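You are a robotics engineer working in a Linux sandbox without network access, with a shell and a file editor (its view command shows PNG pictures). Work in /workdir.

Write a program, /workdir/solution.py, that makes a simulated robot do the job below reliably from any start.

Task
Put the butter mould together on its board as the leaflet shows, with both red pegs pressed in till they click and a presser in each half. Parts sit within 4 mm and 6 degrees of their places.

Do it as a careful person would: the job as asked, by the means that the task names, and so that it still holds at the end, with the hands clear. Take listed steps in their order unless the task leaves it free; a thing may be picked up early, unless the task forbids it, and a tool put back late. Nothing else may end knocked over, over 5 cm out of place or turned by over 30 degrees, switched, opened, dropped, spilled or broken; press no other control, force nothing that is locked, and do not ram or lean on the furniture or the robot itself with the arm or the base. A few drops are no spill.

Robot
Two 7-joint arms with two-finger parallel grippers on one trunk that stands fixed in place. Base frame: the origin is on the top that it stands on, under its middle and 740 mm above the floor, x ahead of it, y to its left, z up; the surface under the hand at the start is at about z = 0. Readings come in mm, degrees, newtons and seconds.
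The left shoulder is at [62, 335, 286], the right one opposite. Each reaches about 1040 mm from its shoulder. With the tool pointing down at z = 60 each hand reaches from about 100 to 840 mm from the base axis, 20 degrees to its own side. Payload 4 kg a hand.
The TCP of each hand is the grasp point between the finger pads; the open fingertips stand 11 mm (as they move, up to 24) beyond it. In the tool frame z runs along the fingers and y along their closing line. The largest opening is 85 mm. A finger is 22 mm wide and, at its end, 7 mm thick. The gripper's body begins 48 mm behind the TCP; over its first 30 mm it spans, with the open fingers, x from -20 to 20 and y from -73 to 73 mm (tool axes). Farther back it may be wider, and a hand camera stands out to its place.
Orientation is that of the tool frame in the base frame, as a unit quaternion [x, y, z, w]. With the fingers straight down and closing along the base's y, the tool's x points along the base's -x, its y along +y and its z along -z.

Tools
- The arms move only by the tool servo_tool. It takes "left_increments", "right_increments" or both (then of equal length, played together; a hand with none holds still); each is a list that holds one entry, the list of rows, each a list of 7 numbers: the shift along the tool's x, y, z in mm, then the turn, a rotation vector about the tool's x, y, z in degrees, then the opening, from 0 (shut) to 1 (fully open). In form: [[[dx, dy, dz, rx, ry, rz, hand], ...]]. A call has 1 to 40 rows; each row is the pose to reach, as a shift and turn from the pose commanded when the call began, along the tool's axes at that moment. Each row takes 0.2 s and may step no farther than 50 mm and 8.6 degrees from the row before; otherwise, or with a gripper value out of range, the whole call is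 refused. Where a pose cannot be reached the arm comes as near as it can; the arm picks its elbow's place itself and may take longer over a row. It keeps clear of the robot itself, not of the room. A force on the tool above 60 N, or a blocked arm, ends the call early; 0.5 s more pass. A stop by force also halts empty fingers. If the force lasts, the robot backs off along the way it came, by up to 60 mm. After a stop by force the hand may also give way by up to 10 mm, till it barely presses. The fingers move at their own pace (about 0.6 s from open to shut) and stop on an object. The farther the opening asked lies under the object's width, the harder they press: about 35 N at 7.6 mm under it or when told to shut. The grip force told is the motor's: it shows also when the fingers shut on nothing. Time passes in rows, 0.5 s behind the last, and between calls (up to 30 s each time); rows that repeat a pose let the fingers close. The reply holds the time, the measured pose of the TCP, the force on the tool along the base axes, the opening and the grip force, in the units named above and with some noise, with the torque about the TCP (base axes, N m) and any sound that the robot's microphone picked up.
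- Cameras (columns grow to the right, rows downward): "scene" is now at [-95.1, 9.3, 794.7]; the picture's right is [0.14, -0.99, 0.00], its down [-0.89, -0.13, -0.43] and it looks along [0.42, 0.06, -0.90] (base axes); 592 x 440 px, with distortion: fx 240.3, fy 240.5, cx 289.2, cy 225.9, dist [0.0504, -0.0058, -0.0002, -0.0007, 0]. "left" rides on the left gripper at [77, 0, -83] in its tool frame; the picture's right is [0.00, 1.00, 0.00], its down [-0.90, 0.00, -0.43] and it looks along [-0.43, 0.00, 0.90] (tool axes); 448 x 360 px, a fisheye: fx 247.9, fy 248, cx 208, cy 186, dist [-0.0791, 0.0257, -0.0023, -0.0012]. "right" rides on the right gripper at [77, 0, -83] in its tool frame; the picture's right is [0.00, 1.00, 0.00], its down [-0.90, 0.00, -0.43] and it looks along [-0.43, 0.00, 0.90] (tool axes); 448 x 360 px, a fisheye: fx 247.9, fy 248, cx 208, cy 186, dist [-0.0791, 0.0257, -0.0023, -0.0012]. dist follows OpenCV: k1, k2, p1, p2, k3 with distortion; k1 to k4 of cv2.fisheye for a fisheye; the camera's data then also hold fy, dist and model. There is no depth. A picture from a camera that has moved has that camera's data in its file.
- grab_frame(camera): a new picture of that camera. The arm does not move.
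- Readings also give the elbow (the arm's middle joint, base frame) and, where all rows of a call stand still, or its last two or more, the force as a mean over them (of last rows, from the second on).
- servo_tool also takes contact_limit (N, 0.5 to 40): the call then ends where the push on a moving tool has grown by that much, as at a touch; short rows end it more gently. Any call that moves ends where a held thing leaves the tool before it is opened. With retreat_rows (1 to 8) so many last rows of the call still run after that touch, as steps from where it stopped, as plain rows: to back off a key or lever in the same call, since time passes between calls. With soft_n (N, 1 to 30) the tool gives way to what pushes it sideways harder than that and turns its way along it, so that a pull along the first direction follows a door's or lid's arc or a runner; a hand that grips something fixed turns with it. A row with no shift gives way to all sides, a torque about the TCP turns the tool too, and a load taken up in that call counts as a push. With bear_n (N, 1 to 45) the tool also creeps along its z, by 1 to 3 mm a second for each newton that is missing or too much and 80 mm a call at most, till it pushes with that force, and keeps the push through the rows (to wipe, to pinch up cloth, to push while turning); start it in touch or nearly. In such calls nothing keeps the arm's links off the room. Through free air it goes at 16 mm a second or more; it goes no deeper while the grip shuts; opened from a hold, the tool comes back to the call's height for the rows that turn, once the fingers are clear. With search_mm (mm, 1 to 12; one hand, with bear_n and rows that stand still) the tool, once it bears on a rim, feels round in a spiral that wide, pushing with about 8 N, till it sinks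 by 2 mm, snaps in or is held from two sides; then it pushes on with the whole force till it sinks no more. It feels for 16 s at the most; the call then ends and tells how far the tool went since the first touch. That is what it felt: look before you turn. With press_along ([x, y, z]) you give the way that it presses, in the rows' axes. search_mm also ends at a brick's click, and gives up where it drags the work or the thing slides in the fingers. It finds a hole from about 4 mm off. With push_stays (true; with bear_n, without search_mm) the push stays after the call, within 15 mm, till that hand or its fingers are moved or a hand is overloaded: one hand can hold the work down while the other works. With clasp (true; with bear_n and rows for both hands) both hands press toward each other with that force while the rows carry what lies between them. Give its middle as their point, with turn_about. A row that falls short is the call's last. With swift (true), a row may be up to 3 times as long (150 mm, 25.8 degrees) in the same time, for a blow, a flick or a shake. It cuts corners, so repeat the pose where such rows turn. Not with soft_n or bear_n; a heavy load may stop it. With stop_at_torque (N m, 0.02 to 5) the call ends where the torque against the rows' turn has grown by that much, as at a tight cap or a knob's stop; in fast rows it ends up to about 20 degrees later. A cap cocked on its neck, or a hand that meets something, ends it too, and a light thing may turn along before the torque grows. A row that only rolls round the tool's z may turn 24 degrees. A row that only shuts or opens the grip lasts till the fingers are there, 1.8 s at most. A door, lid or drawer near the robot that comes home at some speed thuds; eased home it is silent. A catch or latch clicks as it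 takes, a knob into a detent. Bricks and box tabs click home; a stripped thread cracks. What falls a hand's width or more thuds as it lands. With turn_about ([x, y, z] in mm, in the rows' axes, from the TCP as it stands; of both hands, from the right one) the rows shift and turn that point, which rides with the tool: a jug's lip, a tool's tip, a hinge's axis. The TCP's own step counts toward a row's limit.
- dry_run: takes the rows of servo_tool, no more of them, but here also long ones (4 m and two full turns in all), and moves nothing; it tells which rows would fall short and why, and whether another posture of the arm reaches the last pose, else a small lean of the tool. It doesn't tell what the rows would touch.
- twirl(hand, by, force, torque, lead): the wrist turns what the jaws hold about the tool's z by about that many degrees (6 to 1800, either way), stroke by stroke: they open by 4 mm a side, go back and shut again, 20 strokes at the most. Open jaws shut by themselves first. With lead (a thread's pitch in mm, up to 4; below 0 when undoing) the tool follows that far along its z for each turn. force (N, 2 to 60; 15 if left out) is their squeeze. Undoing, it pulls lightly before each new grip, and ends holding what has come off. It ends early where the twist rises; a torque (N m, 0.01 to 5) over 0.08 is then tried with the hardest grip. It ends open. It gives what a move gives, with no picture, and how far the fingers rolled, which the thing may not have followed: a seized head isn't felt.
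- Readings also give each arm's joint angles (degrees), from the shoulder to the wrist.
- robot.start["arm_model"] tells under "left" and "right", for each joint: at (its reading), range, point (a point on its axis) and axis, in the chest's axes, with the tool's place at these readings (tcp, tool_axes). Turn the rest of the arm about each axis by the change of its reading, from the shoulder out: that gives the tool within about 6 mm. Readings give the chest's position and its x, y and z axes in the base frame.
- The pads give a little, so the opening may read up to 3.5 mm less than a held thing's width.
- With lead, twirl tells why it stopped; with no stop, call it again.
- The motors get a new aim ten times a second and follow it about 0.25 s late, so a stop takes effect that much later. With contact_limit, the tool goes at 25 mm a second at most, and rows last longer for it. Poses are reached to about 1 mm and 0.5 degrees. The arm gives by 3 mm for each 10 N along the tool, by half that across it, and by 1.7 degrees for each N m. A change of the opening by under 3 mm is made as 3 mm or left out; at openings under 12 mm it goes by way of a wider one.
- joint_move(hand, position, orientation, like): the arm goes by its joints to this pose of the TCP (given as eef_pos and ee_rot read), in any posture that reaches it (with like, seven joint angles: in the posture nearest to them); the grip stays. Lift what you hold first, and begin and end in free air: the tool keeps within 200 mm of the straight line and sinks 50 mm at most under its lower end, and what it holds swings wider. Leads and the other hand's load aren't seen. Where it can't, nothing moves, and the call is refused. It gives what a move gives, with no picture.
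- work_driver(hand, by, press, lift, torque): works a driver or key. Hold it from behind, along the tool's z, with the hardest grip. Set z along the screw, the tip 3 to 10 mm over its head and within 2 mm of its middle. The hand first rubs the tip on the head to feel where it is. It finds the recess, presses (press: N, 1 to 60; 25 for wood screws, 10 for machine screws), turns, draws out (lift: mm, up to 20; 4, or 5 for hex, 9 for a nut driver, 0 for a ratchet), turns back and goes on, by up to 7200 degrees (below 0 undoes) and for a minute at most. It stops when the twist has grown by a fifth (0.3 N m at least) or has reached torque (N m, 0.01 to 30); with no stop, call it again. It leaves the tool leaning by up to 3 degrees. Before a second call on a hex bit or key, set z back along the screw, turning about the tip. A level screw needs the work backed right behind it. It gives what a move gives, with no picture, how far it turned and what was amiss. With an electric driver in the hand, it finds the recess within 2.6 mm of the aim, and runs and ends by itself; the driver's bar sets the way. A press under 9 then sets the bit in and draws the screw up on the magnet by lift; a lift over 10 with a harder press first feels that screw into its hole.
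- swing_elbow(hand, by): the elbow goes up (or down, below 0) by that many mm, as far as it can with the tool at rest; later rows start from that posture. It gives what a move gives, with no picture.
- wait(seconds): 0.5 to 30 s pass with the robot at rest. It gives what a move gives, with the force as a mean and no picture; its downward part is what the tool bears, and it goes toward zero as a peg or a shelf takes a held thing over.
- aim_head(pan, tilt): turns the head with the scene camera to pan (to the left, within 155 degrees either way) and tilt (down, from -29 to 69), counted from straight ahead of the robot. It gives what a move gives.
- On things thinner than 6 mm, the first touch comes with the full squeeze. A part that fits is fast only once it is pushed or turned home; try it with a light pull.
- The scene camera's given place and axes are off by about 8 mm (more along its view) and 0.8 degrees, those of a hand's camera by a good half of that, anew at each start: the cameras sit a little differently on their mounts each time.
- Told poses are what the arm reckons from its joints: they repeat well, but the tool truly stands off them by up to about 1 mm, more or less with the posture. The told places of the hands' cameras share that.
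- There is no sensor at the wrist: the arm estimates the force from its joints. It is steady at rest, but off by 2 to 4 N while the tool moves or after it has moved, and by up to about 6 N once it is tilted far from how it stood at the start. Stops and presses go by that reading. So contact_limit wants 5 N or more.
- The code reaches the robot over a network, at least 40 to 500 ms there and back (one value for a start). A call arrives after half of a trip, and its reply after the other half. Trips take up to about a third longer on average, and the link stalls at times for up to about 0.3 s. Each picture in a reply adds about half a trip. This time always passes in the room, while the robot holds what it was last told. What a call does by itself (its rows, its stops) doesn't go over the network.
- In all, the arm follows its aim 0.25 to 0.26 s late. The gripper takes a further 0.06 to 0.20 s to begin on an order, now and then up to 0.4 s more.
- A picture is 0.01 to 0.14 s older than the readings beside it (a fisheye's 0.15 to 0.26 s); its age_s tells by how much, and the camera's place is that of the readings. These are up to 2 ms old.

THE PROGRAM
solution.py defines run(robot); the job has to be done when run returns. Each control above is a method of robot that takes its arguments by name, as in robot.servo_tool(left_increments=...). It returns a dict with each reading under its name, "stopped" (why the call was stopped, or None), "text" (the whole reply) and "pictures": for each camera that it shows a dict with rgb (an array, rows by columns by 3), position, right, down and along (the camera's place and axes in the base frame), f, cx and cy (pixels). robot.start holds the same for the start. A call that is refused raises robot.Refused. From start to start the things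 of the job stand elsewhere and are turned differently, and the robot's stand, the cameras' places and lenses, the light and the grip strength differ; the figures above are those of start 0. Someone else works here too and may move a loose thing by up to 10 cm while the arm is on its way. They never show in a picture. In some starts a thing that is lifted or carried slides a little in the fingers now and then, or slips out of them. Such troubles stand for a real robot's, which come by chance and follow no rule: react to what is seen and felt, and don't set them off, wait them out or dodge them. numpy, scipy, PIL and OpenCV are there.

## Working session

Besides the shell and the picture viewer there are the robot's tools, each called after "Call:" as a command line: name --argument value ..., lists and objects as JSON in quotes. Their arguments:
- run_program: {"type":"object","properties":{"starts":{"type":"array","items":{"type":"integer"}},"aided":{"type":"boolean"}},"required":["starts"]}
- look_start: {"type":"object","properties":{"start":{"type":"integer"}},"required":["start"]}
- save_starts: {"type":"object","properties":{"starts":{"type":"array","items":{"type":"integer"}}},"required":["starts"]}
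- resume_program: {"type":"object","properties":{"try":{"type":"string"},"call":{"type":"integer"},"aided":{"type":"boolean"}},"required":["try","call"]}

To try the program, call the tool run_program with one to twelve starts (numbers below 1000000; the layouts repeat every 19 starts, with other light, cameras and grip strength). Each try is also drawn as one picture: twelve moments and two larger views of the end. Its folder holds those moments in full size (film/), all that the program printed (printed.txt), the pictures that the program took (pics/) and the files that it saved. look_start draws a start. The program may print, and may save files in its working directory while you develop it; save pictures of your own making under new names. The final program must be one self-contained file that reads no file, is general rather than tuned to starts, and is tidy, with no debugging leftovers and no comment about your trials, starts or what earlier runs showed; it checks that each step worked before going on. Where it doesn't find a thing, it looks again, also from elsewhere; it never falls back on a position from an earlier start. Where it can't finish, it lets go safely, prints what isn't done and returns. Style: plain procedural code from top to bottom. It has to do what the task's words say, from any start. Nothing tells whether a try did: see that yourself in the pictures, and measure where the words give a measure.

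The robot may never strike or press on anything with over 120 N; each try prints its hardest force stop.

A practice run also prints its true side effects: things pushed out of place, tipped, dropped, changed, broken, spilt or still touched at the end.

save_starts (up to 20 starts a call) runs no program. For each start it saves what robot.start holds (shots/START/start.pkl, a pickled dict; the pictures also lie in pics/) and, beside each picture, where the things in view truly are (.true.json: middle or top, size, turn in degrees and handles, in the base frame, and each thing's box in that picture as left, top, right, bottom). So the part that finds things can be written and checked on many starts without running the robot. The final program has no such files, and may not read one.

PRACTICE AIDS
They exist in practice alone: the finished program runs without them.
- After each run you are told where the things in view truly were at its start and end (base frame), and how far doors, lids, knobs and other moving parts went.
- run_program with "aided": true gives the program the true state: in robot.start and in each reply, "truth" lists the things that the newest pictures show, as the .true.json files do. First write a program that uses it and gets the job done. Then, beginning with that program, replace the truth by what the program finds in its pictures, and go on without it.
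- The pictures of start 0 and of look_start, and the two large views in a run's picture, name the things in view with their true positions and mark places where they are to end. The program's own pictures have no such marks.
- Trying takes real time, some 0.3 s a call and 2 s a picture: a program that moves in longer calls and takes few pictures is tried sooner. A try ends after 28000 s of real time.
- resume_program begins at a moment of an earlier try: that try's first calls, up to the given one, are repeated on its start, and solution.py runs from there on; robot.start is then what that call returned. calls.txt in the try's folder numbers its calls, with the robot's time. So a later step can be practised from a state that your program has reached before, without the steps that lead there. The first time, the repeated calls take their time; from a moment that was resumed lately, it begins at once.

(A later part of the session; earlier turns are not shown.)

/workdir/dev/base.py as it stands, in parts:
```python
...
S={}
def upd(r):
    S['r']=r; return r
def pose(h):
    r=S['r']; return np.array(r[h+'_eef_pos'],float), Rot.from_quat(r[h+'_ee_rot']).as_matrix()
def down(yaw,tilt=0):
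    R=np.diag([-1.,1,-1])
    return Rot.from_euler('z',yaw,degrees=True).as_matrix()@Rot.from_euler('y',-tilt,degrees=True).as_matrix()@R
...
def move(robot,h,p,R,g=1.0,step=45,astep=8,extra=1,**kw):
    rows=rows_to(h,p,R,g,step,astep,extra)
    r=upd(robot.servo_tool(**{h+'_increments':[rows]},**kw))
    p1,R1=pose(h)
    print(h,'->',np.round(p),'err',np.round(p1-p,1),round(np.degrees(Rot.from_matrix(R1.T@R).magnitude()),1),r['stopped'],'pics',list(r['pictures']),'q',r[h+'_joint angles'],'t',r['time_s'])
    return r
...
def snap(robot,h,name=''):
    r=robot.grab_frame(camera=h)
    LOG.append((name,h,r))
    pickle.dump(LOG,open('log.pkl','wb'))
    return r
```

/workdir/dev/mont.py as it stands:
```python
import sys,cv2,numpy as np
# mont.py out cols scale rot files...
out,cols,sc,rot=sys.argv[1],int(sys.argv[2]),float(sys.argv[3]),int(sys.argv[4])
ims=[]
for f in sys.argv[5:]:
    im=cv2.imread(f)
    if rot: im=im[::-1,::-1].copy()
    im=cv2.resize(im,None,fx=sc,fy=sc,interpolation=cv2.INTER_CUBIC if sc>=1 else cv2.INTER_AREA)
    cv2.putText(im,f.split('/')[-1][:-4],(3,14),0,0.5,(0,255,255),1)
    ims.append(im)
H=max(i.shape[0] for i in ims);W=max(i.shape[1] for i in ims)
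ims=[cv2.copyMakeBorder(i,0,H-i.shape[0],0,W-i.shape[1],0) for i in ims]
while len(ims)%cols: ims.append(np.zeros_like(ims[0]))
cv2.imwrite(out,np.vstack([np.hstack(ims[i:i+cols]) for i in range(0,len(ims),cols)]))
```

View /workdir/dev/m.png

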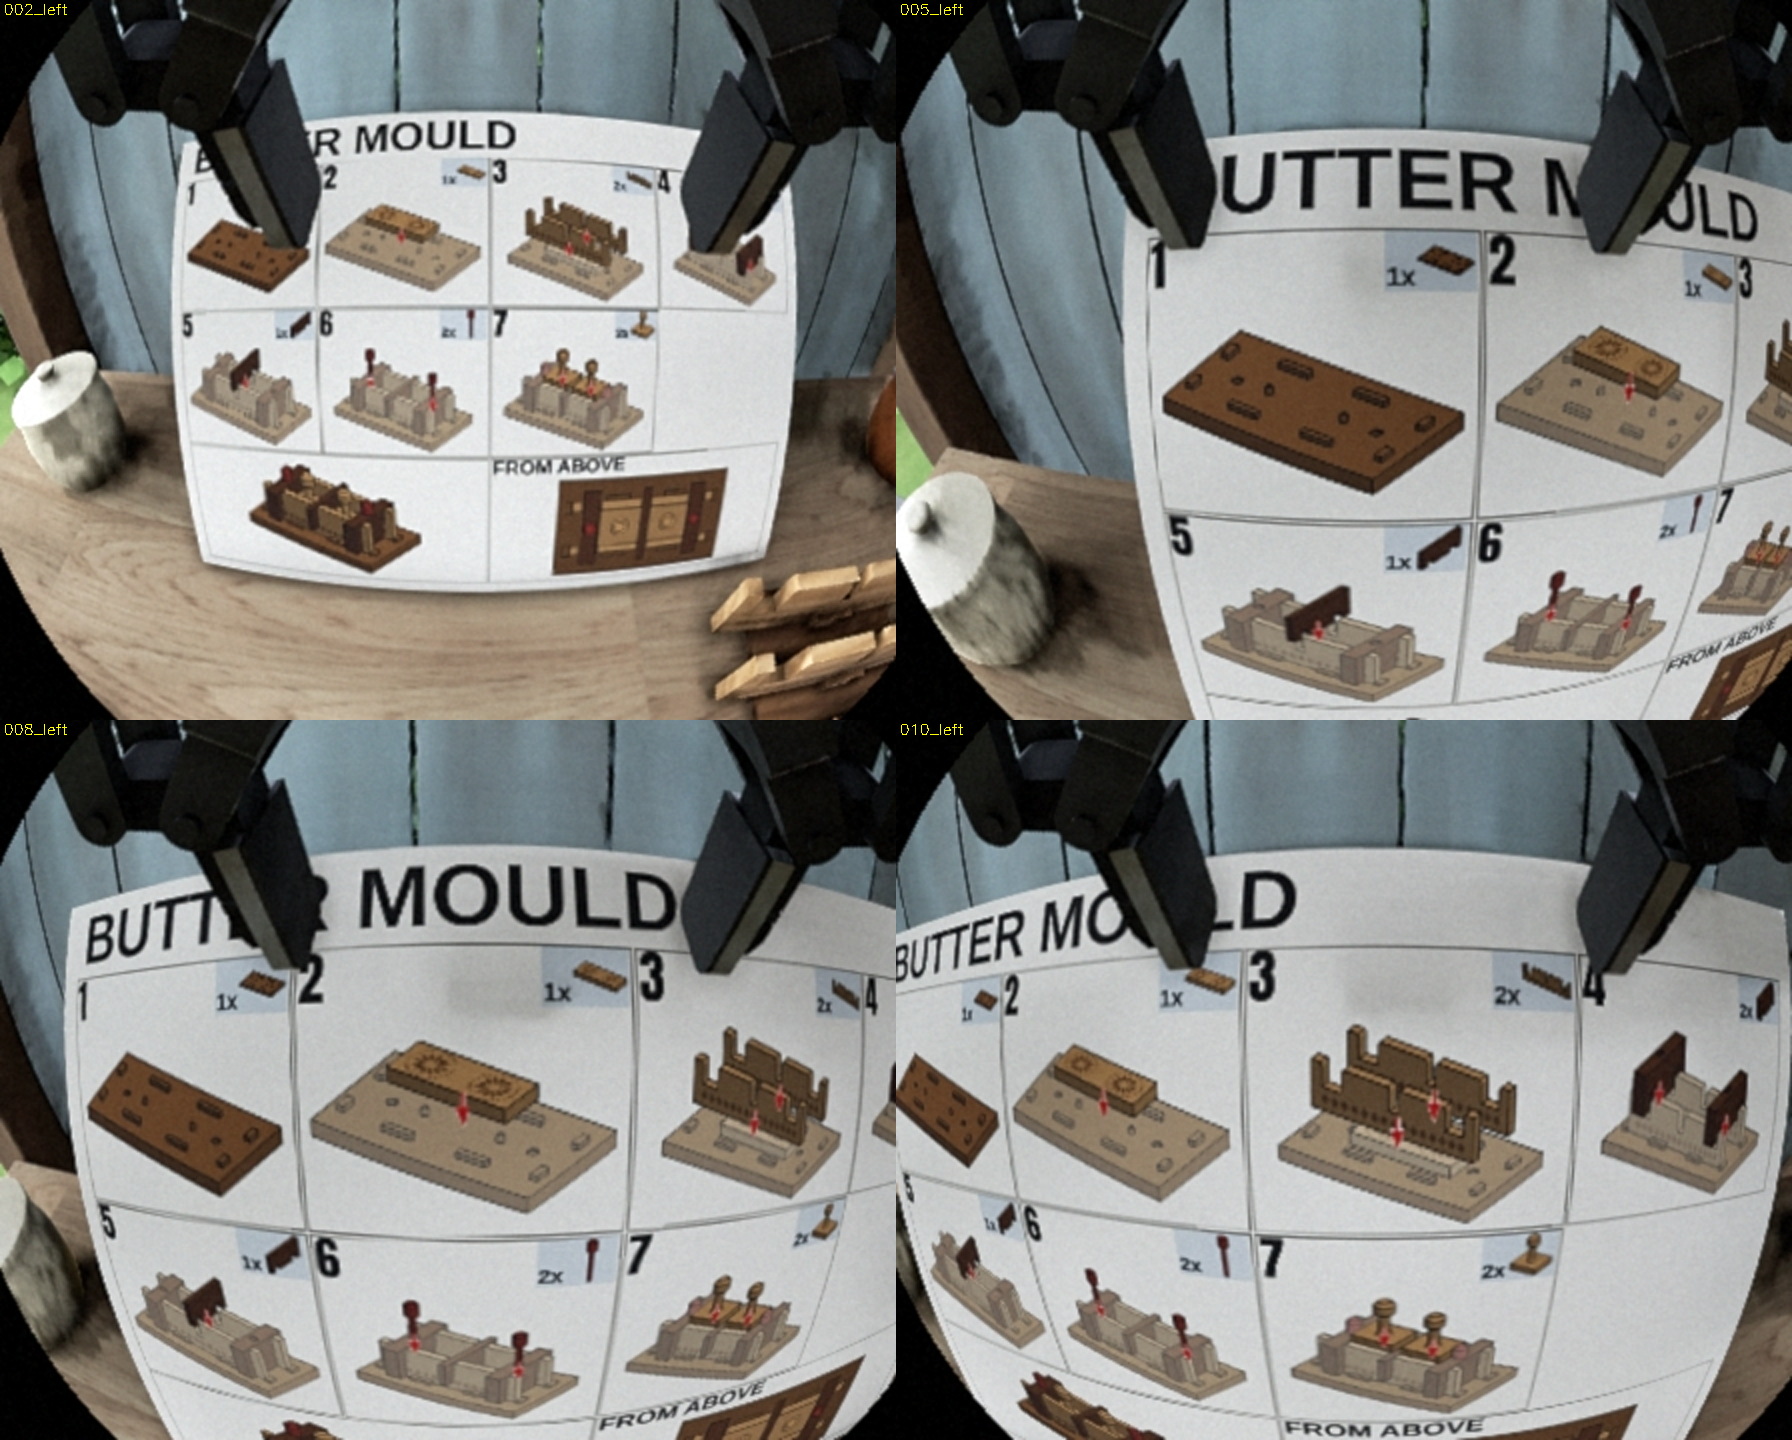

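View /workdir/dev/m2.png

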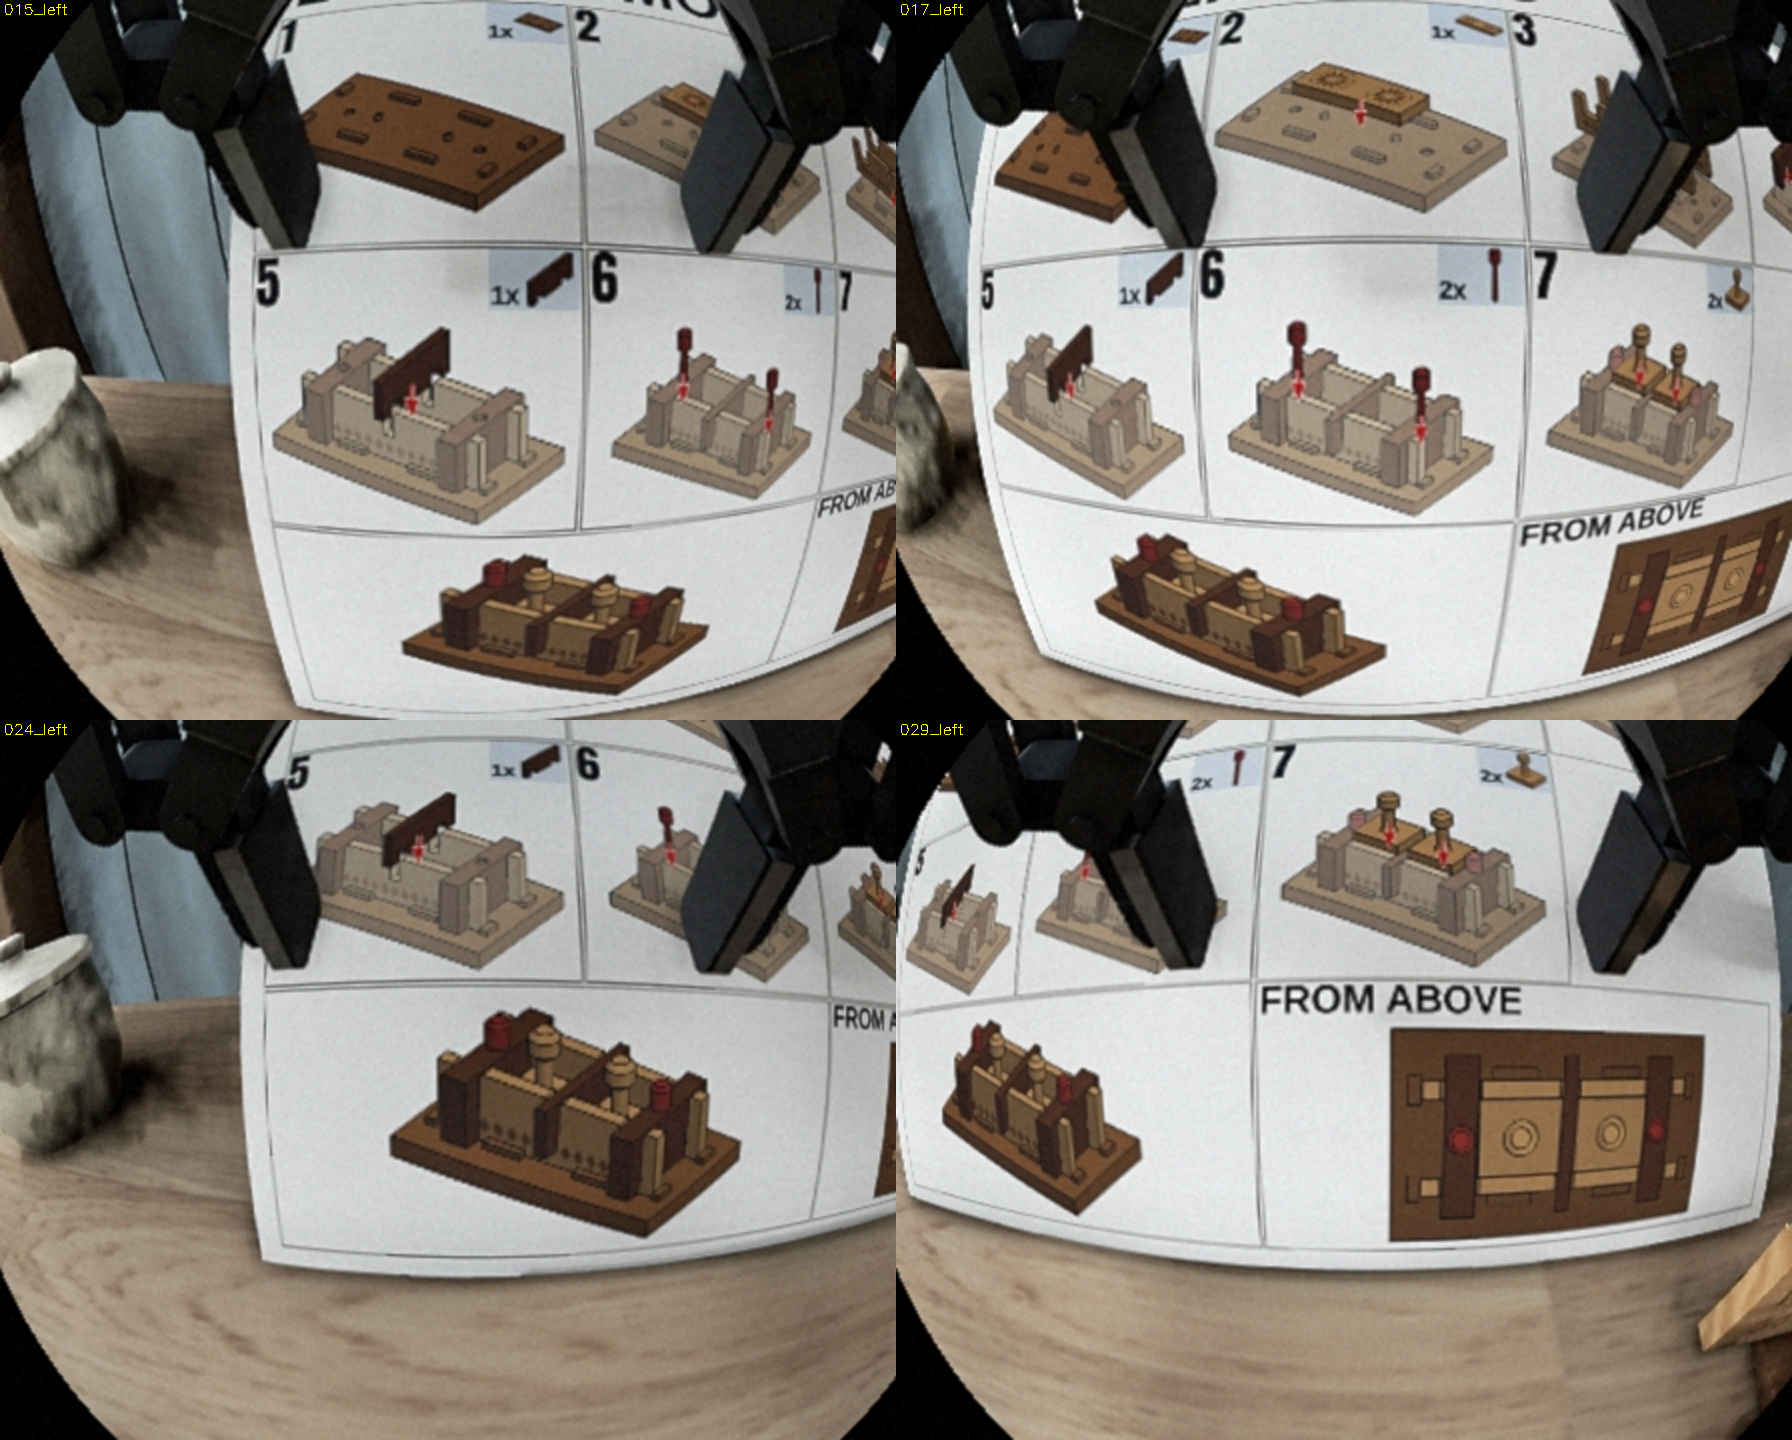

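```bash
cd /workdir; cat > dev/k0.py <<'E'
import pickle,numpy as np
from scipy.spatial.transform import Rotation as Rot
np.set_printoptions(precision=2,suppress=True,linewidth=200)
def zero(m):
    P=np.array(m['point']);A=np.array(m['axis']);tcp=np.array(m['tcp']);T=np.array(m['tool_axes']).T
    for j in range(7):
        R=Rot.from_rotvec(-A[j]/np.linalg.norm(A[j])*m['at'][j],degrees=True).as_matrix()
        P[j+1:]=(P[j+1:]-P[j])@R.T+P[j];A[j+1:]=A[j+1:]@R.T;tcp=R@(tcp-P[j])+P[j];T=R@T
    return P,A,tcp,T
for i in (0,1,7):
    s=pickle.load(open(f'shots/{i}/start.pkl','rb'))
    for h in ('left','right'):
        P,A,tcp,T=zero(s['arm_model'][h]); print(i,h);print(np.hstack([P,A]));print(tcp,T.T.ravel())
for i in range(19):
    s=pickle.load(open(f'shots/{i}/start.pkl','rb')); print(i,s['left_joint angles'],s['right_joint angles'],s['left_ee_rot'],s['right_ee_rot'],s['pictures']['left']['cx'],s['pictures']['left']['dist'], s['pictures']['right']['f'])
E
python3 dev/k0.py
```

```text
0 left
[[  60.    330.   -128.3     0.      0.     -1.  ]
 [  60.03  335.41    0.     -0.      1.      0.  ]
 [  60.02  341.74  210.39   -0.     -0.      1.  ]
 [  59.94  335.39  420.8    -0.      1.      0.  ]
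 [  59.98  328.95  629.3    -0.      0.      1.  ]
 [  59.93  328.79  735.21   -0.      1.      0.  ]
 [  59.98  328.61  902.71   -0.     -0.      1.  ]]
[  60.04  328.61 1044.71] [-1. -0. -0.  0. -1. -0. -0. -0.  1.]
0 right
[[  60.   -330.   -128.3     0.      0.      1.  ]
 [  59.97 -335.41    0.      0.      1.      0.  ]
 [  59.94 -341.74  210.4     0.      0.     -1.  ]
 [  59.93 -335.34  420.78   -0.      1.     -0.  ]
 [  59.86 -328.95  629.21    0.      0.     -1.  ]
 [  59.91 -328.82  735.1     0.      1.      0.  ]
 [  59.83 -328.65  902.5     0.      0.     -1.  ]]
[  59.81 -328.64 1044.61] [-1.  0. -0. -0. -1. -0. -0. -0.  1.]
1 left
[[  60.    330.   -128.3     0.      0.     -1.  ]
 [  59.97  335.41    0.      0.      1.      0.  ]
 [  59.98  341.77  210.44    0.      0.      1.  ]
 [  59.92  335.36  420.82    0.      1.     -0.  ]
 [  59.94  329.03  629.37    0.      0.      1.  ]
 [  59.95  328.89  735.27    0.      1.     -0.  ]
 [  59.98  328.67  902.77    0.      0.      1.  ]]
[  60.    328.71 1044.77] [-1.  0.  0. -0. -1.  0.  0.  0.  1.]
1 right
[[  60.   -330.   -128.3     0.      0.      1.  ]
 [  60.01 -335.42    0.      0.      1.      0.  ]
 [  60.03 -341.74  210.43   -0.     -0.     -1.  ]
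 [  59.97 -335.36  420.75    0.      1.      0.  ]
 [  59.98 -329.03  629.27   -0.      0.     -1.  ]
 [  59.98 -328.85  735.11    0.      1.      0.  ]
 [  59.95 -328.72  902.61   -0.      0.     -1.  ]]
[  59.91 -328.73 1044.61] [-1.  0.  0. -0. -1. -0.  0. -0.  1.]
7 left
[[  60.    330.   -128.3     0.      0.     -1.  ]
 [  60.01  335.38    0.     -0.      1.      0.  ]
 [  60.    341.78  210.42   -0.      0.      1.  ]
 [  59.96  335.33  420.83   -0.      1.     -0.  ]
 [  60.05  328.96  629.27   -0.      0.      1.  ]
 [  60.08  328.82  735.17   -0.      1.     -0.  ]
 [  60.12  328.66  902.57    0.      0.      1.  ]]
[  60.17  328.75 1044.67] [-1. -0.  0.  0. -1.  0.  0.  0.  1.]
7 right
[[  60.   -330.   -128.3     0.      0.      1.  ]
 [  60.02 -335.35    0.     -0.      1.      0.  ]
 [  59.98 -341.74  210.41   -0.      0.     -1.  ]
 [  60.02 -335.38  420.82   -0.      1.     -0.  ]
 [  60.05 -328.98  629.27    0.     -0.     -1.  ]
 [  60.05 -328.84  735.15   -0.      1.      0.  ]
 [  60.05 -328.67  902.55    0.      0.     -1.  ]]
[  60.05 -328.63 1044.65] [-1. -0. -0.  0. -1. -0. -0. -0.  1.]
0 [19.1, 23.0, -20.4, 76.6, 7.9, 81.8, 140.8] [27.9, 29.7, 61.1, 80.7, -25.9, 84.3, -147.7] [0.0, 1.0, 0.0, 0.0] [0.0, 1.0, -0.001, 0.001] 208.0 [-0.08  0.03 -0.   -0.  ] 247.9
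1 [-2.9, 14.0, 32.9, 96.9, -8.0, 71.6, -142.4] [52.4, 28.3, 0.8, 75.8, -0.4, 75.8, 128.2] [0.0, 1.0, 0.0, 0.0] [0.002, 1.0, 0.002, 0.001] 208.0 [-0.08  0.03 -0.   -0.  ] 247.9
2 [48.7, 20.1, 6.1, 88.4, -2.2, 71.6, 137.6] [43.1, 27.6, 76.6, 87.9, -26.9, 85.7, -145.9] [0.0, 1.0, 0.0, 0.0] [-0.001, 1.0, 0.0, 0.0] 208.0 [-0.08  0.03 -0.   -0.  ] 247.9
3 [-9.5, 20.0, -48.8, 84.1, 14.9, 82.7, 140.4] [-40.9, 34.8, -82.0, 87.2, 34.5, 87.8, 139.1] [-0.001, 1.0, -0.001, -0.001] [0.0, 1.0, 0.0, 0.0] 208.0 [-0.08  0.03 -0.   -0.  ] 247.9
4 [17.8, 36.4, -24.8, 56.5, 14.5, 89.7, 141.7] [16.6, 20.7, 54.6, 81.7, -16.8, 86.1, -142.7] [0.0, 1.0, 0.0, 0.0] [0.0, 1.0, 0.0, 0.0] 208.0 [-0.08  0.03 -0.   -0.  ] 247.9
5 [35.3, 46.4, -10.2, 40.6, 7.3, 93.4, 138.1] [21.5, 15.3, 56.3, 99.5, -13.3, 72.3, -142.1] [0.0, 1.0, -0.001, 0.0] [0.0, 1.0, 0.0, 0.0] 208.0 [-0.08  0.03 -0.   -0.  ] 247.9
6 [4.8, 18.1, -29.8, 84.2, 9.0, 80.1, 145.0] [-33.8, 36.7, -77.2, 86.7, 35.8, 85.0, 135.9] [0.0, 1.0, 0.0, 0.0] [0.001, 1.0, 0.001, 0.001] 208.0 [-0.08  0.03 -0.   -0.  ] 247.9
7 [47.9, 27.9, -3.8, 81.8, 1.9, 70.4, 128.1] [-33.0, 21.9, 11.4, 82.4, -4.3, 76.2, -135.4] [0.0, 1.0, 0.0, 0.0] [0.0, 1.0, 0.0, 0.0] 208.0 [-0.08  0.03 -0.   -0.  ] 247.9
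8 [31.0, 41.9, -11.0, 44.0, 7.3, 94.6, 141.3] [-12.3, 14.1, 28.0, 87.4, -6.8, 80.2, -139.4] [0.0, 1.0, 0.0, 0.0] [0.002, 1.0, 0.001, 0.0] 208.0 [-0.08  0.03 -0.   -0.  ] 247.9
9 [-48.5, 36.9, -85.8, 95.7, 37.1, 82.8, 138.4] [14.1, 24.8, -27.6, 81.5, 11.5, 76.5, 137.8] [0.0, 1.0, 0.0, 0.001] [0.0, 1.0, 0.0, 0.0] 208.0 [-0.08  0.03 -0.   -0.  ] 247.9
10 [-12.7, 27.4, -42.1, 85.7, 18.7, 74.2, 148.6] [2.9, 23.4, -36.4, 89.6, 14.4, 71.8, 138.3] [0.0, 1.0, 0.0, 0.0] [0.0, 1.0, 0.0, 0.0] 208.0 [-0.08  0.03 -0.   -0.  ] 247.9
11 [43.4, 29.7, 78.8, 93.8, -29.4, 81.1, -141.2] [31.4, 15.0, -12.4, 87.1, 3.3, 78.2, 136.0] [0.0, 1.0, 0.0, 0.0] [0.0, 1.0, 0.0, 0.0] 208.0 [-0.08  0.03 -0.   -0.  ] 247.9
12 [25.8, 40.9, -20.6, 45.1, 13.4, 95.8, 139.7] [11.2, 27.4, 47.7, 89.4, -20.9, 72.4, -140.4] [0.0, 1.0, 0.0, 0.0] [0.0, 1.0, 0.0, 0.0] 208.0 [-0.08  0.03 -0.   -0.  ] 247.9
13 [32.4, 23.8, -20.2, 85.9, 8.4, 71.8, 126.3] [-2.9, 28.9, 39.5, 76.9, -18.2, 80.5, -138.2] [0.0, 1.0, 0.0, 0.0] [0.0, 1.0, 0.0, 0.001] 208.0 [-0.08  0.03 -0.   -0.  ] 247.9
14 [28.6, 41.7, -14.9, 51.5, 9.9, 87.8, 139.8] [-17.5, 24.8, 23.3, 88.2, -10.2, 69.1, -137.4] [0.0, 1.0, 0.0, 0.0] [0.0, 1.0, 0.0, 0.0] 208.0 [-0.08  0.03 -0.   -0.  ] 247.9
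15 [-8.7, 30.0, 31.0, 80.6, -15.6, 73.7, -139.5] [-36.2, 30.9, -55.7, 90.8, 26.4, 72.6, 156.2] [-0.002, 1.0, 0.0, 0.0] [0.0, 1.0, -0.001, -0.001] 208.0 [-0.08  0.03 -0.   -0.  ] 247.9
16 [25.1, 10.6, -15.2, 86.9, 2.8, 82.9, 139.7] [30.4, 20.7, 55.6, 95.3, -17.7, 73.4, -151.4] [0.001, 1.0, 0.0, -0.001] [0.001, 1.0, 0.0, 0.001] 208.0 [-0.08  0.03 -0.   -0.  ] 247.9
17 [-10.6, 22.8, -32.0, 89.7, 12.5, 71.0, 156.5] [-31.8, 21.6, -72.2, 90.0, 20.7, 83.5, 138.4] [0.0, 1.0, 0.0, 0.0] [0.0, 1.0, 0.001, 0.0] 208.0 [-0.08  0.03 -0.   -0.  ] 247.9
18 [8.4, 23.4, -32.3, 83.8, 12.6, 76.5, 138.5] [-34.9, 36.2, -77.9, 86.6, 35.4, 85.7, 136.7] [0.0, 1.0, 0.0, 0.0] [0.0, 1.0, 0.0, 0.0] 208.0 [-0.08  0.03 -0.   -0.  ] 247.9
```

```bash
cd /workdir; cat > dev/kin.py <<'E'
ARM={}
def build_arms(start):
    chest=np.array(start['chest position'],float); axes=np.array(start['chest axes'],float).T
    for h in ('left','right'):
        m=start['arm_model'][h]
        P=np.array(m['point'],float)@axes.T+chest; A=np.array(m['axis'],float)@axes.T
        A/=np.linalg.norm(A,axis=1,keepdims=True)
        tcp=axes@np.array(m['tcp'],float)+chest; T=axes@np.array(m['tool_axes'],float).T
        for j in range(7):
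            R=Rot.from_rotvec(-A[j]*m['at'][j],degrees=True).as_matrix()
            P[j+1:]=(P[j+1:]-P[j])@R.T+P[j];A[j+1:]=A[j+1:]@R.T;tcp=R@(tcp-P[j])+P[j];T=R@T
        ARM[h]=dict(P=P,A=A,tcp=tcp,T=Rot.from_matrix(T).as_matrix(),lim=np.array(m['range'],float))
def fk(h,q):
    """q (n,7) degrees -> joint points (n,8,3), axes (n,7,3), tool rotation (n,3,3)"""
    a=ARM[h]; q=np.radians(np.atleast_2d(q)); n=len(q)
    R=np.tile(np.eye(3),(n,1,1)); pts=np.empty((n,8,3)); ax=np.empty((n,7,3))
    P=np.vstack([a['P'],a['tcp']]); pts[:,0]=P[0]
    for j in range(7):
        ax[:,j]=R@a['A'][j]
        R=R@Rot.from_rotvec(q[:,j,None]*a['A'][j]).as_matrix()
        pts[:,j+1]=pts[:,j]+R@(P[j+1]-P[j])
    return pts,ax,R@a['T']
def refine(h,q,p,R,it=4):
    q=np.array(np.atleast_2d(q),float)
    for k in range(it+1):
        pts,ax,T=fk(h,q)
        e=np.concatenate([p-pts[:,7],200*Rot.from_matrix(R@T.transpose(0,2,1)).as_rotvec()],1)
        if k==it: break
        J=np.concatenate([np.cross(ax,pts[:,7:8]-pts[:,:7]),200*ax],2)
        dq=J@np.linalg.solve(J.transpose(0,2,1)@J+25*np.eye(6),e[:,:,None])
        q+=np.degrees(np.clip(dq[:,:,0],-.3,.3))
    return q,np.linalg.norm(e,axis=1)
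def postures(h,p,R,sw=np.arange(-100,101,10)):
    a=ARM[h]; P=a['P']; S=np.array([P[0,0],P[0,1],P[1,2]])
    L1=P[3,2]-P[1,2]; L2=P[5,2]-P[3,2]; L3=a['tcp'][2]-P[5,2]
    W=p-R[:,2]*L3; d=W-S; D=np.linalg.norm(d); d=d/D
    c=(D*D-L1*L1-L2*L2)/(2*L1*L2)
    if not -0.85<c<0.999: return np.zeros((0,7))
    q4=np.arccos(c); t=(D*D+L1*L1-L2*L2)/(2*D)
    u=np.array([0,0,1.])-d*d[2]; u/=np.linalg.norm(u); v=np.cross(d,u); sw=np.radians(sw)[:,None]
    z1=(d*t+np.sqrt(L1*L1-t*t)*(np.cos(sw)*u+np.sin(sw)*v))/L1
    z2=(W-S-z1*L1)/L2; y=np.cross(z1,z2); y/=np.linalg.norm(y,axis=1,keepdims=True)
    R3=np.stack([np.cross(y,z1),y,z1],2); R4=np.stack([np.cross(y,z2),y,z2],2)
    e1=Rot.from_matrix(R3).as_euler('ZYZ',degrees=True); e2=Rot.from_matrix(R4.transpose(0,2,1)@R@a['T'].T).as_euler('ZYZ',degrees=True)
    q=np.column_stack([e1,np.full(len(e1),np.degrees(q4)),e2])
    f=q.copy(); f[:,0]+=180; f[:,1]*=-1; f[:,2]+=180; q=np.vstack([q,f])
    f=q.copy(); f[:,4]+=180; f[:,5]*=-1; f[:,6]+=180; q=np.vstack([q,f])
    q*=np.sign(a['A'].sum(1)); q=(q+180)%360-180
    q,e=refine(h,q,p,R)
    q=(q+180)%360-180
    ok=(e<1)&(margin(h,q)>0)
    return q[ok]
def margin(h,q):
    l=ARM[h]['lim']; return np.minimum(q-l[:,0],l[:,1]-q).min(-1)
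E
cat dev/base.py dev/kin.py > solution.py; cat >> solution.py <<'E'
CAM=np.array([77,0,-83.])
def goto(robot,h,p,R):
    qs=postures(h,p,R)
    if not len(qs): print('no ik'); return False
    pts,_,_=fk(h,qs); q0=np.array(S['r'][h+'_joint angles'])
    cost=-np.minimum(margin(h,qs),25)*3-pts[:,3,2]*0.3+np.abs(qs[:,4])*0.3+np.abs(qs[:,2])*0.3+np.abs(qs[:,0])*.1
    q=qs[np.argmin(cost)]
    try:
        r=upd(robot.joint_move(hand=h,position=list(map(float,p)),orientation=list(map(float,Rot.from_matrix(R).as_quat())),like=list(map(float,q))))
    except robot.Refused as e:
        print('refused',np.round(p),np.round(q),e); return False
    print('jm',h,np.round(p),np.round(q),r[h+'_joint angles'],np.round(pose(h)[0]-p,1),r['stopped'],r['time_s'])
    return True
def run(robot):
    upd(robot.start); build_arms(robot.start)
    def view(h,target,dist,yaw,tilt,name,zmin=110):
        R=down(yaw,tilt); al=R@np.array([-0.43,0,0.9]); 
        p=np.array(target)-al*dist-R@CAM
        if p[2]<zmin: p=p-al*(zmin-p[2])/-al[2]
        up=p.copy(); up[2]=260
        if len(postures(h,p,R))==0: print('skip',name,yaw); return
        if not goto(robot,h,up,R): return
        move(robot,h,p,R,1.0,extra=3)
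        snap(robot,h,name)
        move(robot,h,up,R,1.0,extra=0)
    goto(robot,'left',np.array([250,650,330.]),down(90))
    B=(184,118,20)
    for yaw,tilt,dist in ((82,-25,200),(82,0,200),(172,0,200),(-8,0,200),(-98,0,200),(127,20,200),(37,20,200),(82,25,200),(172,25,200)):
        view('right',B,dist,yaw,tilt,'board',70)
    for d in (-80,0,80):
        view('right',(184+d*np.cos(np.radians(82)),118+d*np.sin(np.radians(82)),20),110,82,-10,'board',60)
    for yaw,tilt in ((-98,0),(82,0),(-8,0),(-8,25),(172,10),(37,20),(-53,20)):
        view('right',(429,-217,40),190,yaw,tilt,'rack',100)
    for yaw,tilt in ((-87,0),(93,0),(3,10),(183,20),(138,20)):
        view('right',(260,-347,50),150,yaw,tilt,'pegs',125)
    for yaw,tilt in ((17,0),(107,0),(17,30),(-73,30),(60,-20)):
        view('right',(460,-399,35),130,yaw,tilt,'presser',95)
    goto(robot,'right',np.array([250,-650,330.]),down(-90))
    for yaw,tilt in ((123,0),(33,0),(-57,20),(-147,20),(33,-25)):
        view('left',(357,173,10),130,yaw,tilt,'plate',80)
    for yaw,tilt in ((-107,0),(73,0),(-17,0),(-17,30),(163,30),(28,25),(-17,-25)):
        view('left',(354,314,30),130,yaw,tilt,'end',85)
    upd(robot.aim_head(pan=0,tilt=69)); snap(robot,'scene','scene')
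    upd(robot.aim_head(pan=60,tilt=60)); snap(robot,'scene','scene')
    view('left',(0,0,200),350,-150,45,'post')
    view('left',(60,330,100),350,180,35,'post')
E
```

```text
(no output)
```

Call:
run_program --starts '[0]'

```text
start 0: the program ran to its end; ended at 465 s after 166 calls; force stops 0; side effects: none; picture: runs/004_start0/film.png
truly, at the start (base frame, mm): mould board middle [184.0, 118.0, 14.0], turned 82.0 degrees; carved plate middle [357.0, 173.0, 8.0], turned 123.0 degrees; long side board middle [429.0, -217.0, 36.0], turned -98.0 degrees; thick end board middle [354.0, 314.0, 28.0], turned -107.0 degrees; butter presser middle [158.0, -141.0, 34.0], turned 140.0 degrees; long side board middle [481.0, -224.0, 36.0], turned -98.0 degrees; thick end board middle [175.0, 372.0, 28.0], turned 98.0 degrees; butter presser middle [460.0, -399.0, 34.0], turned 17.0 degrees; thin divider middle [378.0, -209.0, 28.0], turned -98.0 degrees; locking peg middle [235.0, -348.0, 50.0], turned -87.0 degrees; locking peg middle [285.0, -345.0, 50.0], turned -87.0 degrees; cream crock middle [620.0, -420.0, 59.0], turned -90.0 degrees; leaflet middle [637.0, 24.0, 133.0], turned -89.0 degrees; draining rack middle [429.0, -217.0, 10.0], turned -98.0 degrees; peg block middle [260.0, -347.0, 23.0], turned -87.0 degrees
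truly, at the end (base frame, mm): mould board middle [244.0, 40.0, 14.0], turned 80.0 degrees; carved plate middle [357.0, 173.0, 8.0], turned 123.0 degrees; long side board middle [429.0, -217.0, 36.0], turned -98.0 degrees; thick end board middle [354.0, 314.0, 28.0], turned -107.0 degrees; butter presser middle [158.0, -141.0, 34.0], turned 140.0 degrees; long side board middle [481.0, -224.0, 36.0], turned -98.0 degrees; thick end board middle [175.0, 372.0, 28.0], turned 98.0 degrees; butter presser middle [460.0, -399.0, 34.0], turned 17.0 degrees; thin divider middle [378.0, -209.0, 28.0], turned -98.0 degrees; locking peg middle [235.0, -348.0, 50.0], turned -87.0 degrees; locking peg middle [285.0, -345.0, 50.0], turned -87.0 degrees; peg block middle [260.0, -347.0, 23.0], turned -87.0 degrees; butter crock middle [620.0, 420.0, 59.0], turned -90.0 degrees
14.6, -0.4, 64.3, -77.5] [ 0.1 -0.3 -0.3] None 389.3
left -> [351. 303.  85.] err [0.  1.2 0.4] 0.3 None pics [] q [5.4, 21.5, 0.3, 132.5, 0.6, 26.1, -78.4] t 391.3
left -> [351. 303. 260.] err [-0.7 -0.4  0.6] 0.6 None pics [] q [6.1, 0.9, 0.7, 114.9, 0.4, 63.9, -78.9] t 393.0
jm left [357. 325. 260.] [  1.   2.   0. 114.  -0.  64. 106.] [0.0, 1.8, -0.6, 114.0, -0.2, 64.0, 106.6] [-0.2  0.  -0.1] None 403.0
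left -> [357. 325.  85.] err [-0.8  0.1  0.7] 0.4 None pics [] q [0.1, 21.9, -1.1, 131.5, 1.4, 26.8, 104.7] t 405.0
left -> [357. 325. 260.] err [-0.1  0.2 -0.4] 0.2 None pics [] q [-1.6, 2.0, -2.6, 113.9, 0.3, 64.1, 105.9] t 406.6
jm left [365. 311. 260.] [  81.   11.   91.  114.  -12.   66. -149.] [80.9, 12.2, 91.6, 114.4, -13.3, 66.7, -147.0] [-0.3  0.1 -0.4] None 420.1
left -> [365. 311.  85.] err [ 0.3 -0.1  0.1] 0.3 None pics [] q [45.2, 31.4, 57.2, 131.7, -44.4, 38.6, -118.0] t 422.1
left -> [365. 311. 260.] err [0.8 0.5 0.2] 0.5 None pics [] q [82.2, 10.8, 91.5, 114.6, -11.9, 65.8, -148.8] t 423.6
skip end -17
jm left [374. 308. 260.] [ 8. 26.  0. 90.  4. 94.  8.] [8.4, 25.8, 0.3, 90.0, 4.4, 93.8, 7.7] [-0.1  0.3 -0.5] None 432.2
left -> [374. 308.  85.] err [-0.2 -0.6  0.4] 0.5 None pics [] q [8.2, 41.0, 0.1, 101.7, 4.6, 67.2, 6.4] t 434.2
left -> [374. 308. 260.] err [ 0.  -0.3  0.5] 0.2 None pics [] q [8.0, 25.8, -0.1, 89.9, 4.3, 94.0, 7.9] t 435.7
skip end 28
jm left [386. 304. 260.] [  43.   31.   55.   92.  -13.   92. -148.] [42.9, 30.4, 54.5, 92.1, -12.4, 92.2, -148.7] [-0.4  0.   0.4] None 444.5
left -> [386. 304.  85.] err [-0.2 -0.3 -0.9] 0.2 None pics [] q [37.6, 46.1, 46.8, 104.8, -24.2, 67.7, -142.7] t 446.5
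left -> [386. 304. 260.] err [0.7 0.3 0.9] 0.5 None pics [] q [43.1, 30.3, 54.6, 92.1, -12.3, 92.0, -148.3] t 448.0
jm left [187. 108. 260.] [ 19.  15.   0. 118. -33.  82. -34.] [21.2, 14.5, 2.1, 118.5, -33.1, 81.9, -33.4] [-0.3 -0.2 -0.1] None 457.7
left -> [187. 108. 312.] err [-0.1  0.2  0. ] 0.2 None pics [] q [21.1, 9.8, 2.1, 112.9, -32.6, 90.7, -39.4] t 459.3
left -> [187. 108. 260.] err [-0.1 -0.   0.1] 0.4 None pics [] q [20.8, 14.8, 1.8, 118.3, -33.1, 82.2, -33.7] t 460.4
jm left [253. 330. 260.] [ -0.  15.   0. 109.   0.  91.   0.] [0.8, 15.4, 1.3, 109.1, 0.0, 90.5, 0.4] [0.  0.3 0. ] None 462.9
left -> [253. 330. 248.] err [-0.1 -0.4  0.2] 0.2 None pics [] q [0.9, 16.4, 1.2, 110.3, 0.0, 88.3, 0.3] t 464.3
left -> [253. 330. 260.] err [-0.5 -0.5  0. ] 0.2 None pics [] q [0.9, 15.2, 1.2, 109.3, 0.0, 90.4, 0.2] t 465.3
```

```bash
cd /workdir; cut -c1-170 runs/004_start0/printed.txt | grep -v '^right ->\|^left ->' | head -70; cat > dev/dump.py <<'E'
import pickle,sys,cv2,os
d=sys.argv[1]; os.makedirs(d+'/v',exist_ok=True)
for i,(n,h,r) in enumerate(pickle.load(open(d+'/log.pkl','rb'))):
    cv2.imwrite(f'{d}/v/{i:02d}_{n}.png',r['pictures'][h]['rgb'][:,:,::-1])
E
python3 dev/dump.py runs/004_start0; ls runs/004_start0/v; python3 dev/mont.py dev/m.png 4 1 0 runs/004_start0/v/*board*
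```

```text
jm left [250. 650. 330.] [-59.   9.   0.  93.  -0.  79. 150.] [-56.7, 8.8, 3.5, 92.6, -0.7, 78.8, 150.5] [-0.1  0.  -0.3] None 4.2
jm right [189. 151. 260.] [  81.   48.   12.   47.   -5.  110. -169.] [81.0, 48.5, 12.7, 46.4, -4.8, 110.6, -169.3] [ 0.   0.2 -0.4] None 7.5
jm right [183. 109. 260.] [ 110.   29.   57.   89.  -25.   76. -149.] [109.4, 28.7, 54.9, 88.7, -23.9, 75.1, -149.6] [ 0.6  0.  -0.4] None 14.4
jm right [193. 117. 260.] [ 73.  24.   0.  85.  -0.  71. -81.] [73.8, 23.7, 0.9, 85.2, -0.5, 71.2, -80.9] [-0.1  0.3  0. ] None 23.0
jm right [175. 119. 260.] [75. 23.  0. 86. -0. 71. 97.] [75.0, 23.3, -0.7, 85.9, 0.3, 70.7, 96.1] [ 0.  -0.1 -0.4] None 36.4
jm right [185. 127. 260.] [75. 25.  0. 84. -0. 72.  7.] [73.7, 24.8, -1.1, 83.5, 0.3, 71.8, 7.4] [-0.2  0.5  0. ] None 45.3
jm right [209.  85. 260.] [ 57.  15.   0. 101. -22.  58. -99.] [56.8, 15.4, -0.3, 101.2, -22.0, 58.2, -99.1] [0. 0. 0.] None 54.9
jm right [151.  93. 260.] [ 89.  11.   0. 107.  20.  51. 117.] [88.6, 11.3, -0.3, 106.8, 20.4, 51.1, 116.5] [-0.4  0.4 -0.3] None 70.1
jm right [177.  69. 260.] [  70.    3.    0.  119.   -9.   34. -161.] [75.5, 2.7, 6.2, 119.2, -10.0, 34.2, -160.0] [-0.2  0.2 -0.5] None 88.3
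jm right [233. 111. 260.] [ 54.  32.   0.  77. -22.  84. -57.] [53.7, 32.1, -1.2, 77.0, -21.5, 83.5, -58.1] [-0.3  0.4 -0.2] None 97.7
jm right [176.  62. 260.] [ 109.   30.   55.   88.  -20.   84. -150.] [107.7, 29.2, 52.8, 88.0, -19.0, 83.2, -150.9] [ 0.1  0.4 -0.2] None 106.9
jm right [187. 142. 260.] [  98.   38.   45.   70.  -22.   91. -155.] [97.6, 38.0, 43.1, 69.9, -21.0, 90.4, -155.2] [ 0.5  0.4 -0.6] None 112.3
jm right [198. 221. 260.] [  89.   49.   37.   46.  -24.  101. -161.] [88.7, 49.2, 36.2, 45.1, -23.2, 101.4, -161.9] [ 0.3  0.3 -0.2] None 118.1
jm right [ 430. -212.  260.] [ 18.  14.   0. 100.  -0.  67.  65.] [18.1, 13.7, 0.9, 99.6, -0.4, 66.7, 64.9] [0.5 0.3 0.5] None 134.2
jm right [ 428. -222.  260.] [  16.   13.    0.  100.   -0.   66. -114.] [16.6, 13.1, 0.5, 100.6, -0.1, 66.1, -113.9] [-0.   0.4 -0.3] None 147.0
jm right [ 424. -216.  260.] [ -9.  16. -33. 100.   9.  67. 145.] [-8.9, 16.0, -33.6, 99.8, 9.6, 67.3, 144.8] [-0.1  0.5  0.1] None 163.8
jm right [ 388. -211.  260.] [ 35.  -4.   0. 125.  25.  42. 121.] [35.1, -3.7, 0.5, 125.4, 25.6, 42.1, 120.8] [-0.2 -0.2  0.1] None 169.7
jm right [ 449. -220.  260.] [ 13.  22.   0.  88.  -4.  79. -20.] [14.3, 22.1, 1.7, 88.6, -4.0, 78.6, -19.4] [-0.5  0.2 -0.2] None 183.0
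jm right [ 401. -238.  260.] [   6.   -2.    0.  122.  -15.   44. -140.] [9.5, -2.0, 3.4, 121.7, -14.4, 44.0, -140.1] [ 0.4 -0.3 -0.2] None 193.1
jm right [ 408. -189.  260.] [ 38.  12.   0. 106.  22.  64.  79.] [37.7, 11.7, -0.3, 106.1, 22.1, 64.5, 78.9] [0.1 0.2 0. ] None 208.3
jm right [ 260. -349.  260.] [ -5. -12.   0. 126.   0.  66.  99.] [-3.7, -12.0, 1.3, 126.0, 0.5, 65.9, 97.8] [-0.2  0.   0.4] None 214.7
jm right [ 260. -345.  260.] [ -4. -12.   0. 126.   0.  66. -82.] [-6.6, -12.0, -1.2, 126.1, -0.4, 65.8, -81.3] [-0.3 -0.1 -0.3] None 228.1
skip pegs 3
jm right [ 288. -346.  260.] [ -2.   8.   0. 111.   2.  81.   4.] [-2.3, 7.9, -0.4, 110.9, 1.9, 81.1, 4.3] [-0.3 -0.4  0.2] None 236.5
jm right [ 281. -366.  260.] [-20.   6.   0. 113.  -8.  80. -20.] [-16.1, 5.7, 4.2, 113.4, -7.8, 79.5, -19.0] [ 0.2 -0.3  0.4] None 241.8
jm right [ 468. -396.  260.] [  -9.   17.    0.   95.   -0.   68. -154.] [-7.5, 16.9, 2.4, 95.3, -0.5, 67.8, -152.9] [-0.1  0.1  0.4] None 252.8
jm right [ 457. -391.  260.] [ -9.  15.   0.  97.  -0.  67. -64.] [-9.0, 15.6, -0.1, 97.1, 0.0, 67.5, -64.2] [0.2 0.  0.1] None 261.6
jm right [ 433. -407.  260.] [ -29.   -0.    0.  125.  -35.   39. -110.] [-19.6, -0.5, 9.3, 125.2, -34.7, 38.9, -110.1] [-0.2 -0.4 -0.1] None 268.4
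jm right [ 452. -372.  260.] [ 17.  13.   0. 109.  34.  62.  73.] [13.9, 13.3, -3.4, 108.9, 35.0, 62.8, 72.1] [-0.2 -0.3 -0.2] None 283.6
jm right [ 474. -375.  260.] [   6.   25.    0.   87.   16.   81. -130.] [5.3, 24.9, -0.2, 86.8, 16.3, 80.6, -129.9] [-0.  -0.2 -0.3] None 298.3
jm right [ 250. -650.  330.] [-59.   9.   0.  93.  -0.  79. 150.] [-62.1, 9.0, -3.1, 92.4, 0.6, 78.8, 148.6] [0.  0.  0.1] None 316.6
jm left [355. 176. 260.] [ 27.   7.   0. 109.  -0.  65.  30.] [26.2, 6.5, -1.2, 108.9, 0.1, 64.4, 29.8] [-0.2 -0.1 -0.3] None 323.4
jm left [360. 175. 260.] [ 27.   7.   0. 108.  -0.  65. 120.] [25.0, 7.3, -2.3, 107.9, 0.4, 64.7, 119.6] [ 0.5  0.1 -0.2] None 332.6
jm left [344. 192. 260.] [  12.   -6.    0.  125.  -19.   48. -124.] [13.9, -5.8, 1.7, 125.1, -18.5, 47.8, -124.0] [-0.3  0.3 -0.3] None 349.3
jm left [376. 186. 260.] [ 12.  18.   0.  97. -14.  79. -40.] [10.4, 18.0, -2.0, 97.4, -13.6, 79.0, -41.4] [0.3 0.3 0.5] None 359.6
jm left [385. 191. 260.] [  9.  22.   0.  94. -16.  84. 143.] [8.2, 21.8, -0.7, 93.9, -16.2, 83.7, 142.2] [-0.3 -0.2  0. ] None 373.6
jm left [351. 303. 260.] [  5.   1.   0. 115.  -0.  64. -78.] [8.4, 1.2, 3.7, 114.6, -0.4, 64.3, -77.5] [ 0.1 -0.3 -0.3] None 389.3
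jm left [357. 325. 260.] [  1.   2.   0. 114.  -0.  64. 106.] [0.0, 1.8, -0.6, 114.0, -0.2, 64.0, 106.6] [-0.2  0.  -0.1] None 403.0
jm left [365. 311. 260.] [  81.   11.   91.  114.  -12.   66. -149.] [80.9, 12.2, 91.6, 114.4, -13.3, 66.7, -147.0] [-0.3  0.1 -0.4] None 420.1
skip end -17
jm left [374. 308. 260.] [ 8. 26.  0. 90.  4. 94.  8.] [8.4, 25.8, 0.3, 90.0, 4.4, 93.8, 7.7] [-0.1  0.3 -0.5] None 432.2
skip end 28
jm left [386. 304. 260.] [  43.   31.   55.   92.  -13.   92. -148.] [42.9, 30.4, 54.5, 92.1, -12.4, 92.2, -148.7] [-0.4  0.   0.4] None 444.5
jm left [187. 108. 260.] [ 19.  15.   0. 118. -33.  82. -34.] [21.2, 14.5, 2.1, 118.5, -33.1, 81.9, -33.4] [-0.3 -0.2 -0.1] None 457.7
jm left [253. 330. 260.] [ -0.  15.   0. 109.   0.  91.   0.] [0.8, 15.4, 1.3, 109.1, 0.0, 90.5, 0.4] [0.  0.3 0. ] None 462.9
00_board.png
01_board.png
02_board.png
03_board.png
04_board.png
05_board.png
06_board.png
07_board.png
08_board.png
09_board.png
10_board.png
11_board.png
12_rack.png
13_rack.png
14_rack.png
15_rack.png
16_rack.png
17_rack.png
18_rack.png
19_pegs.png
20_pegs.png
21_pegs.png
22_pegs.png
23_presser.png
24_presser.png
25_presser.png
26_presser.png
27_presser.png
28_plate.png
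29_plate.png
30_plate.png
31_plate.png
32_plate.png
33_end.png
34_end.png
35_end.png
36_end.png
37_end.png
38_scene.png
39_scene.png
40_post.png
41_post.png
```

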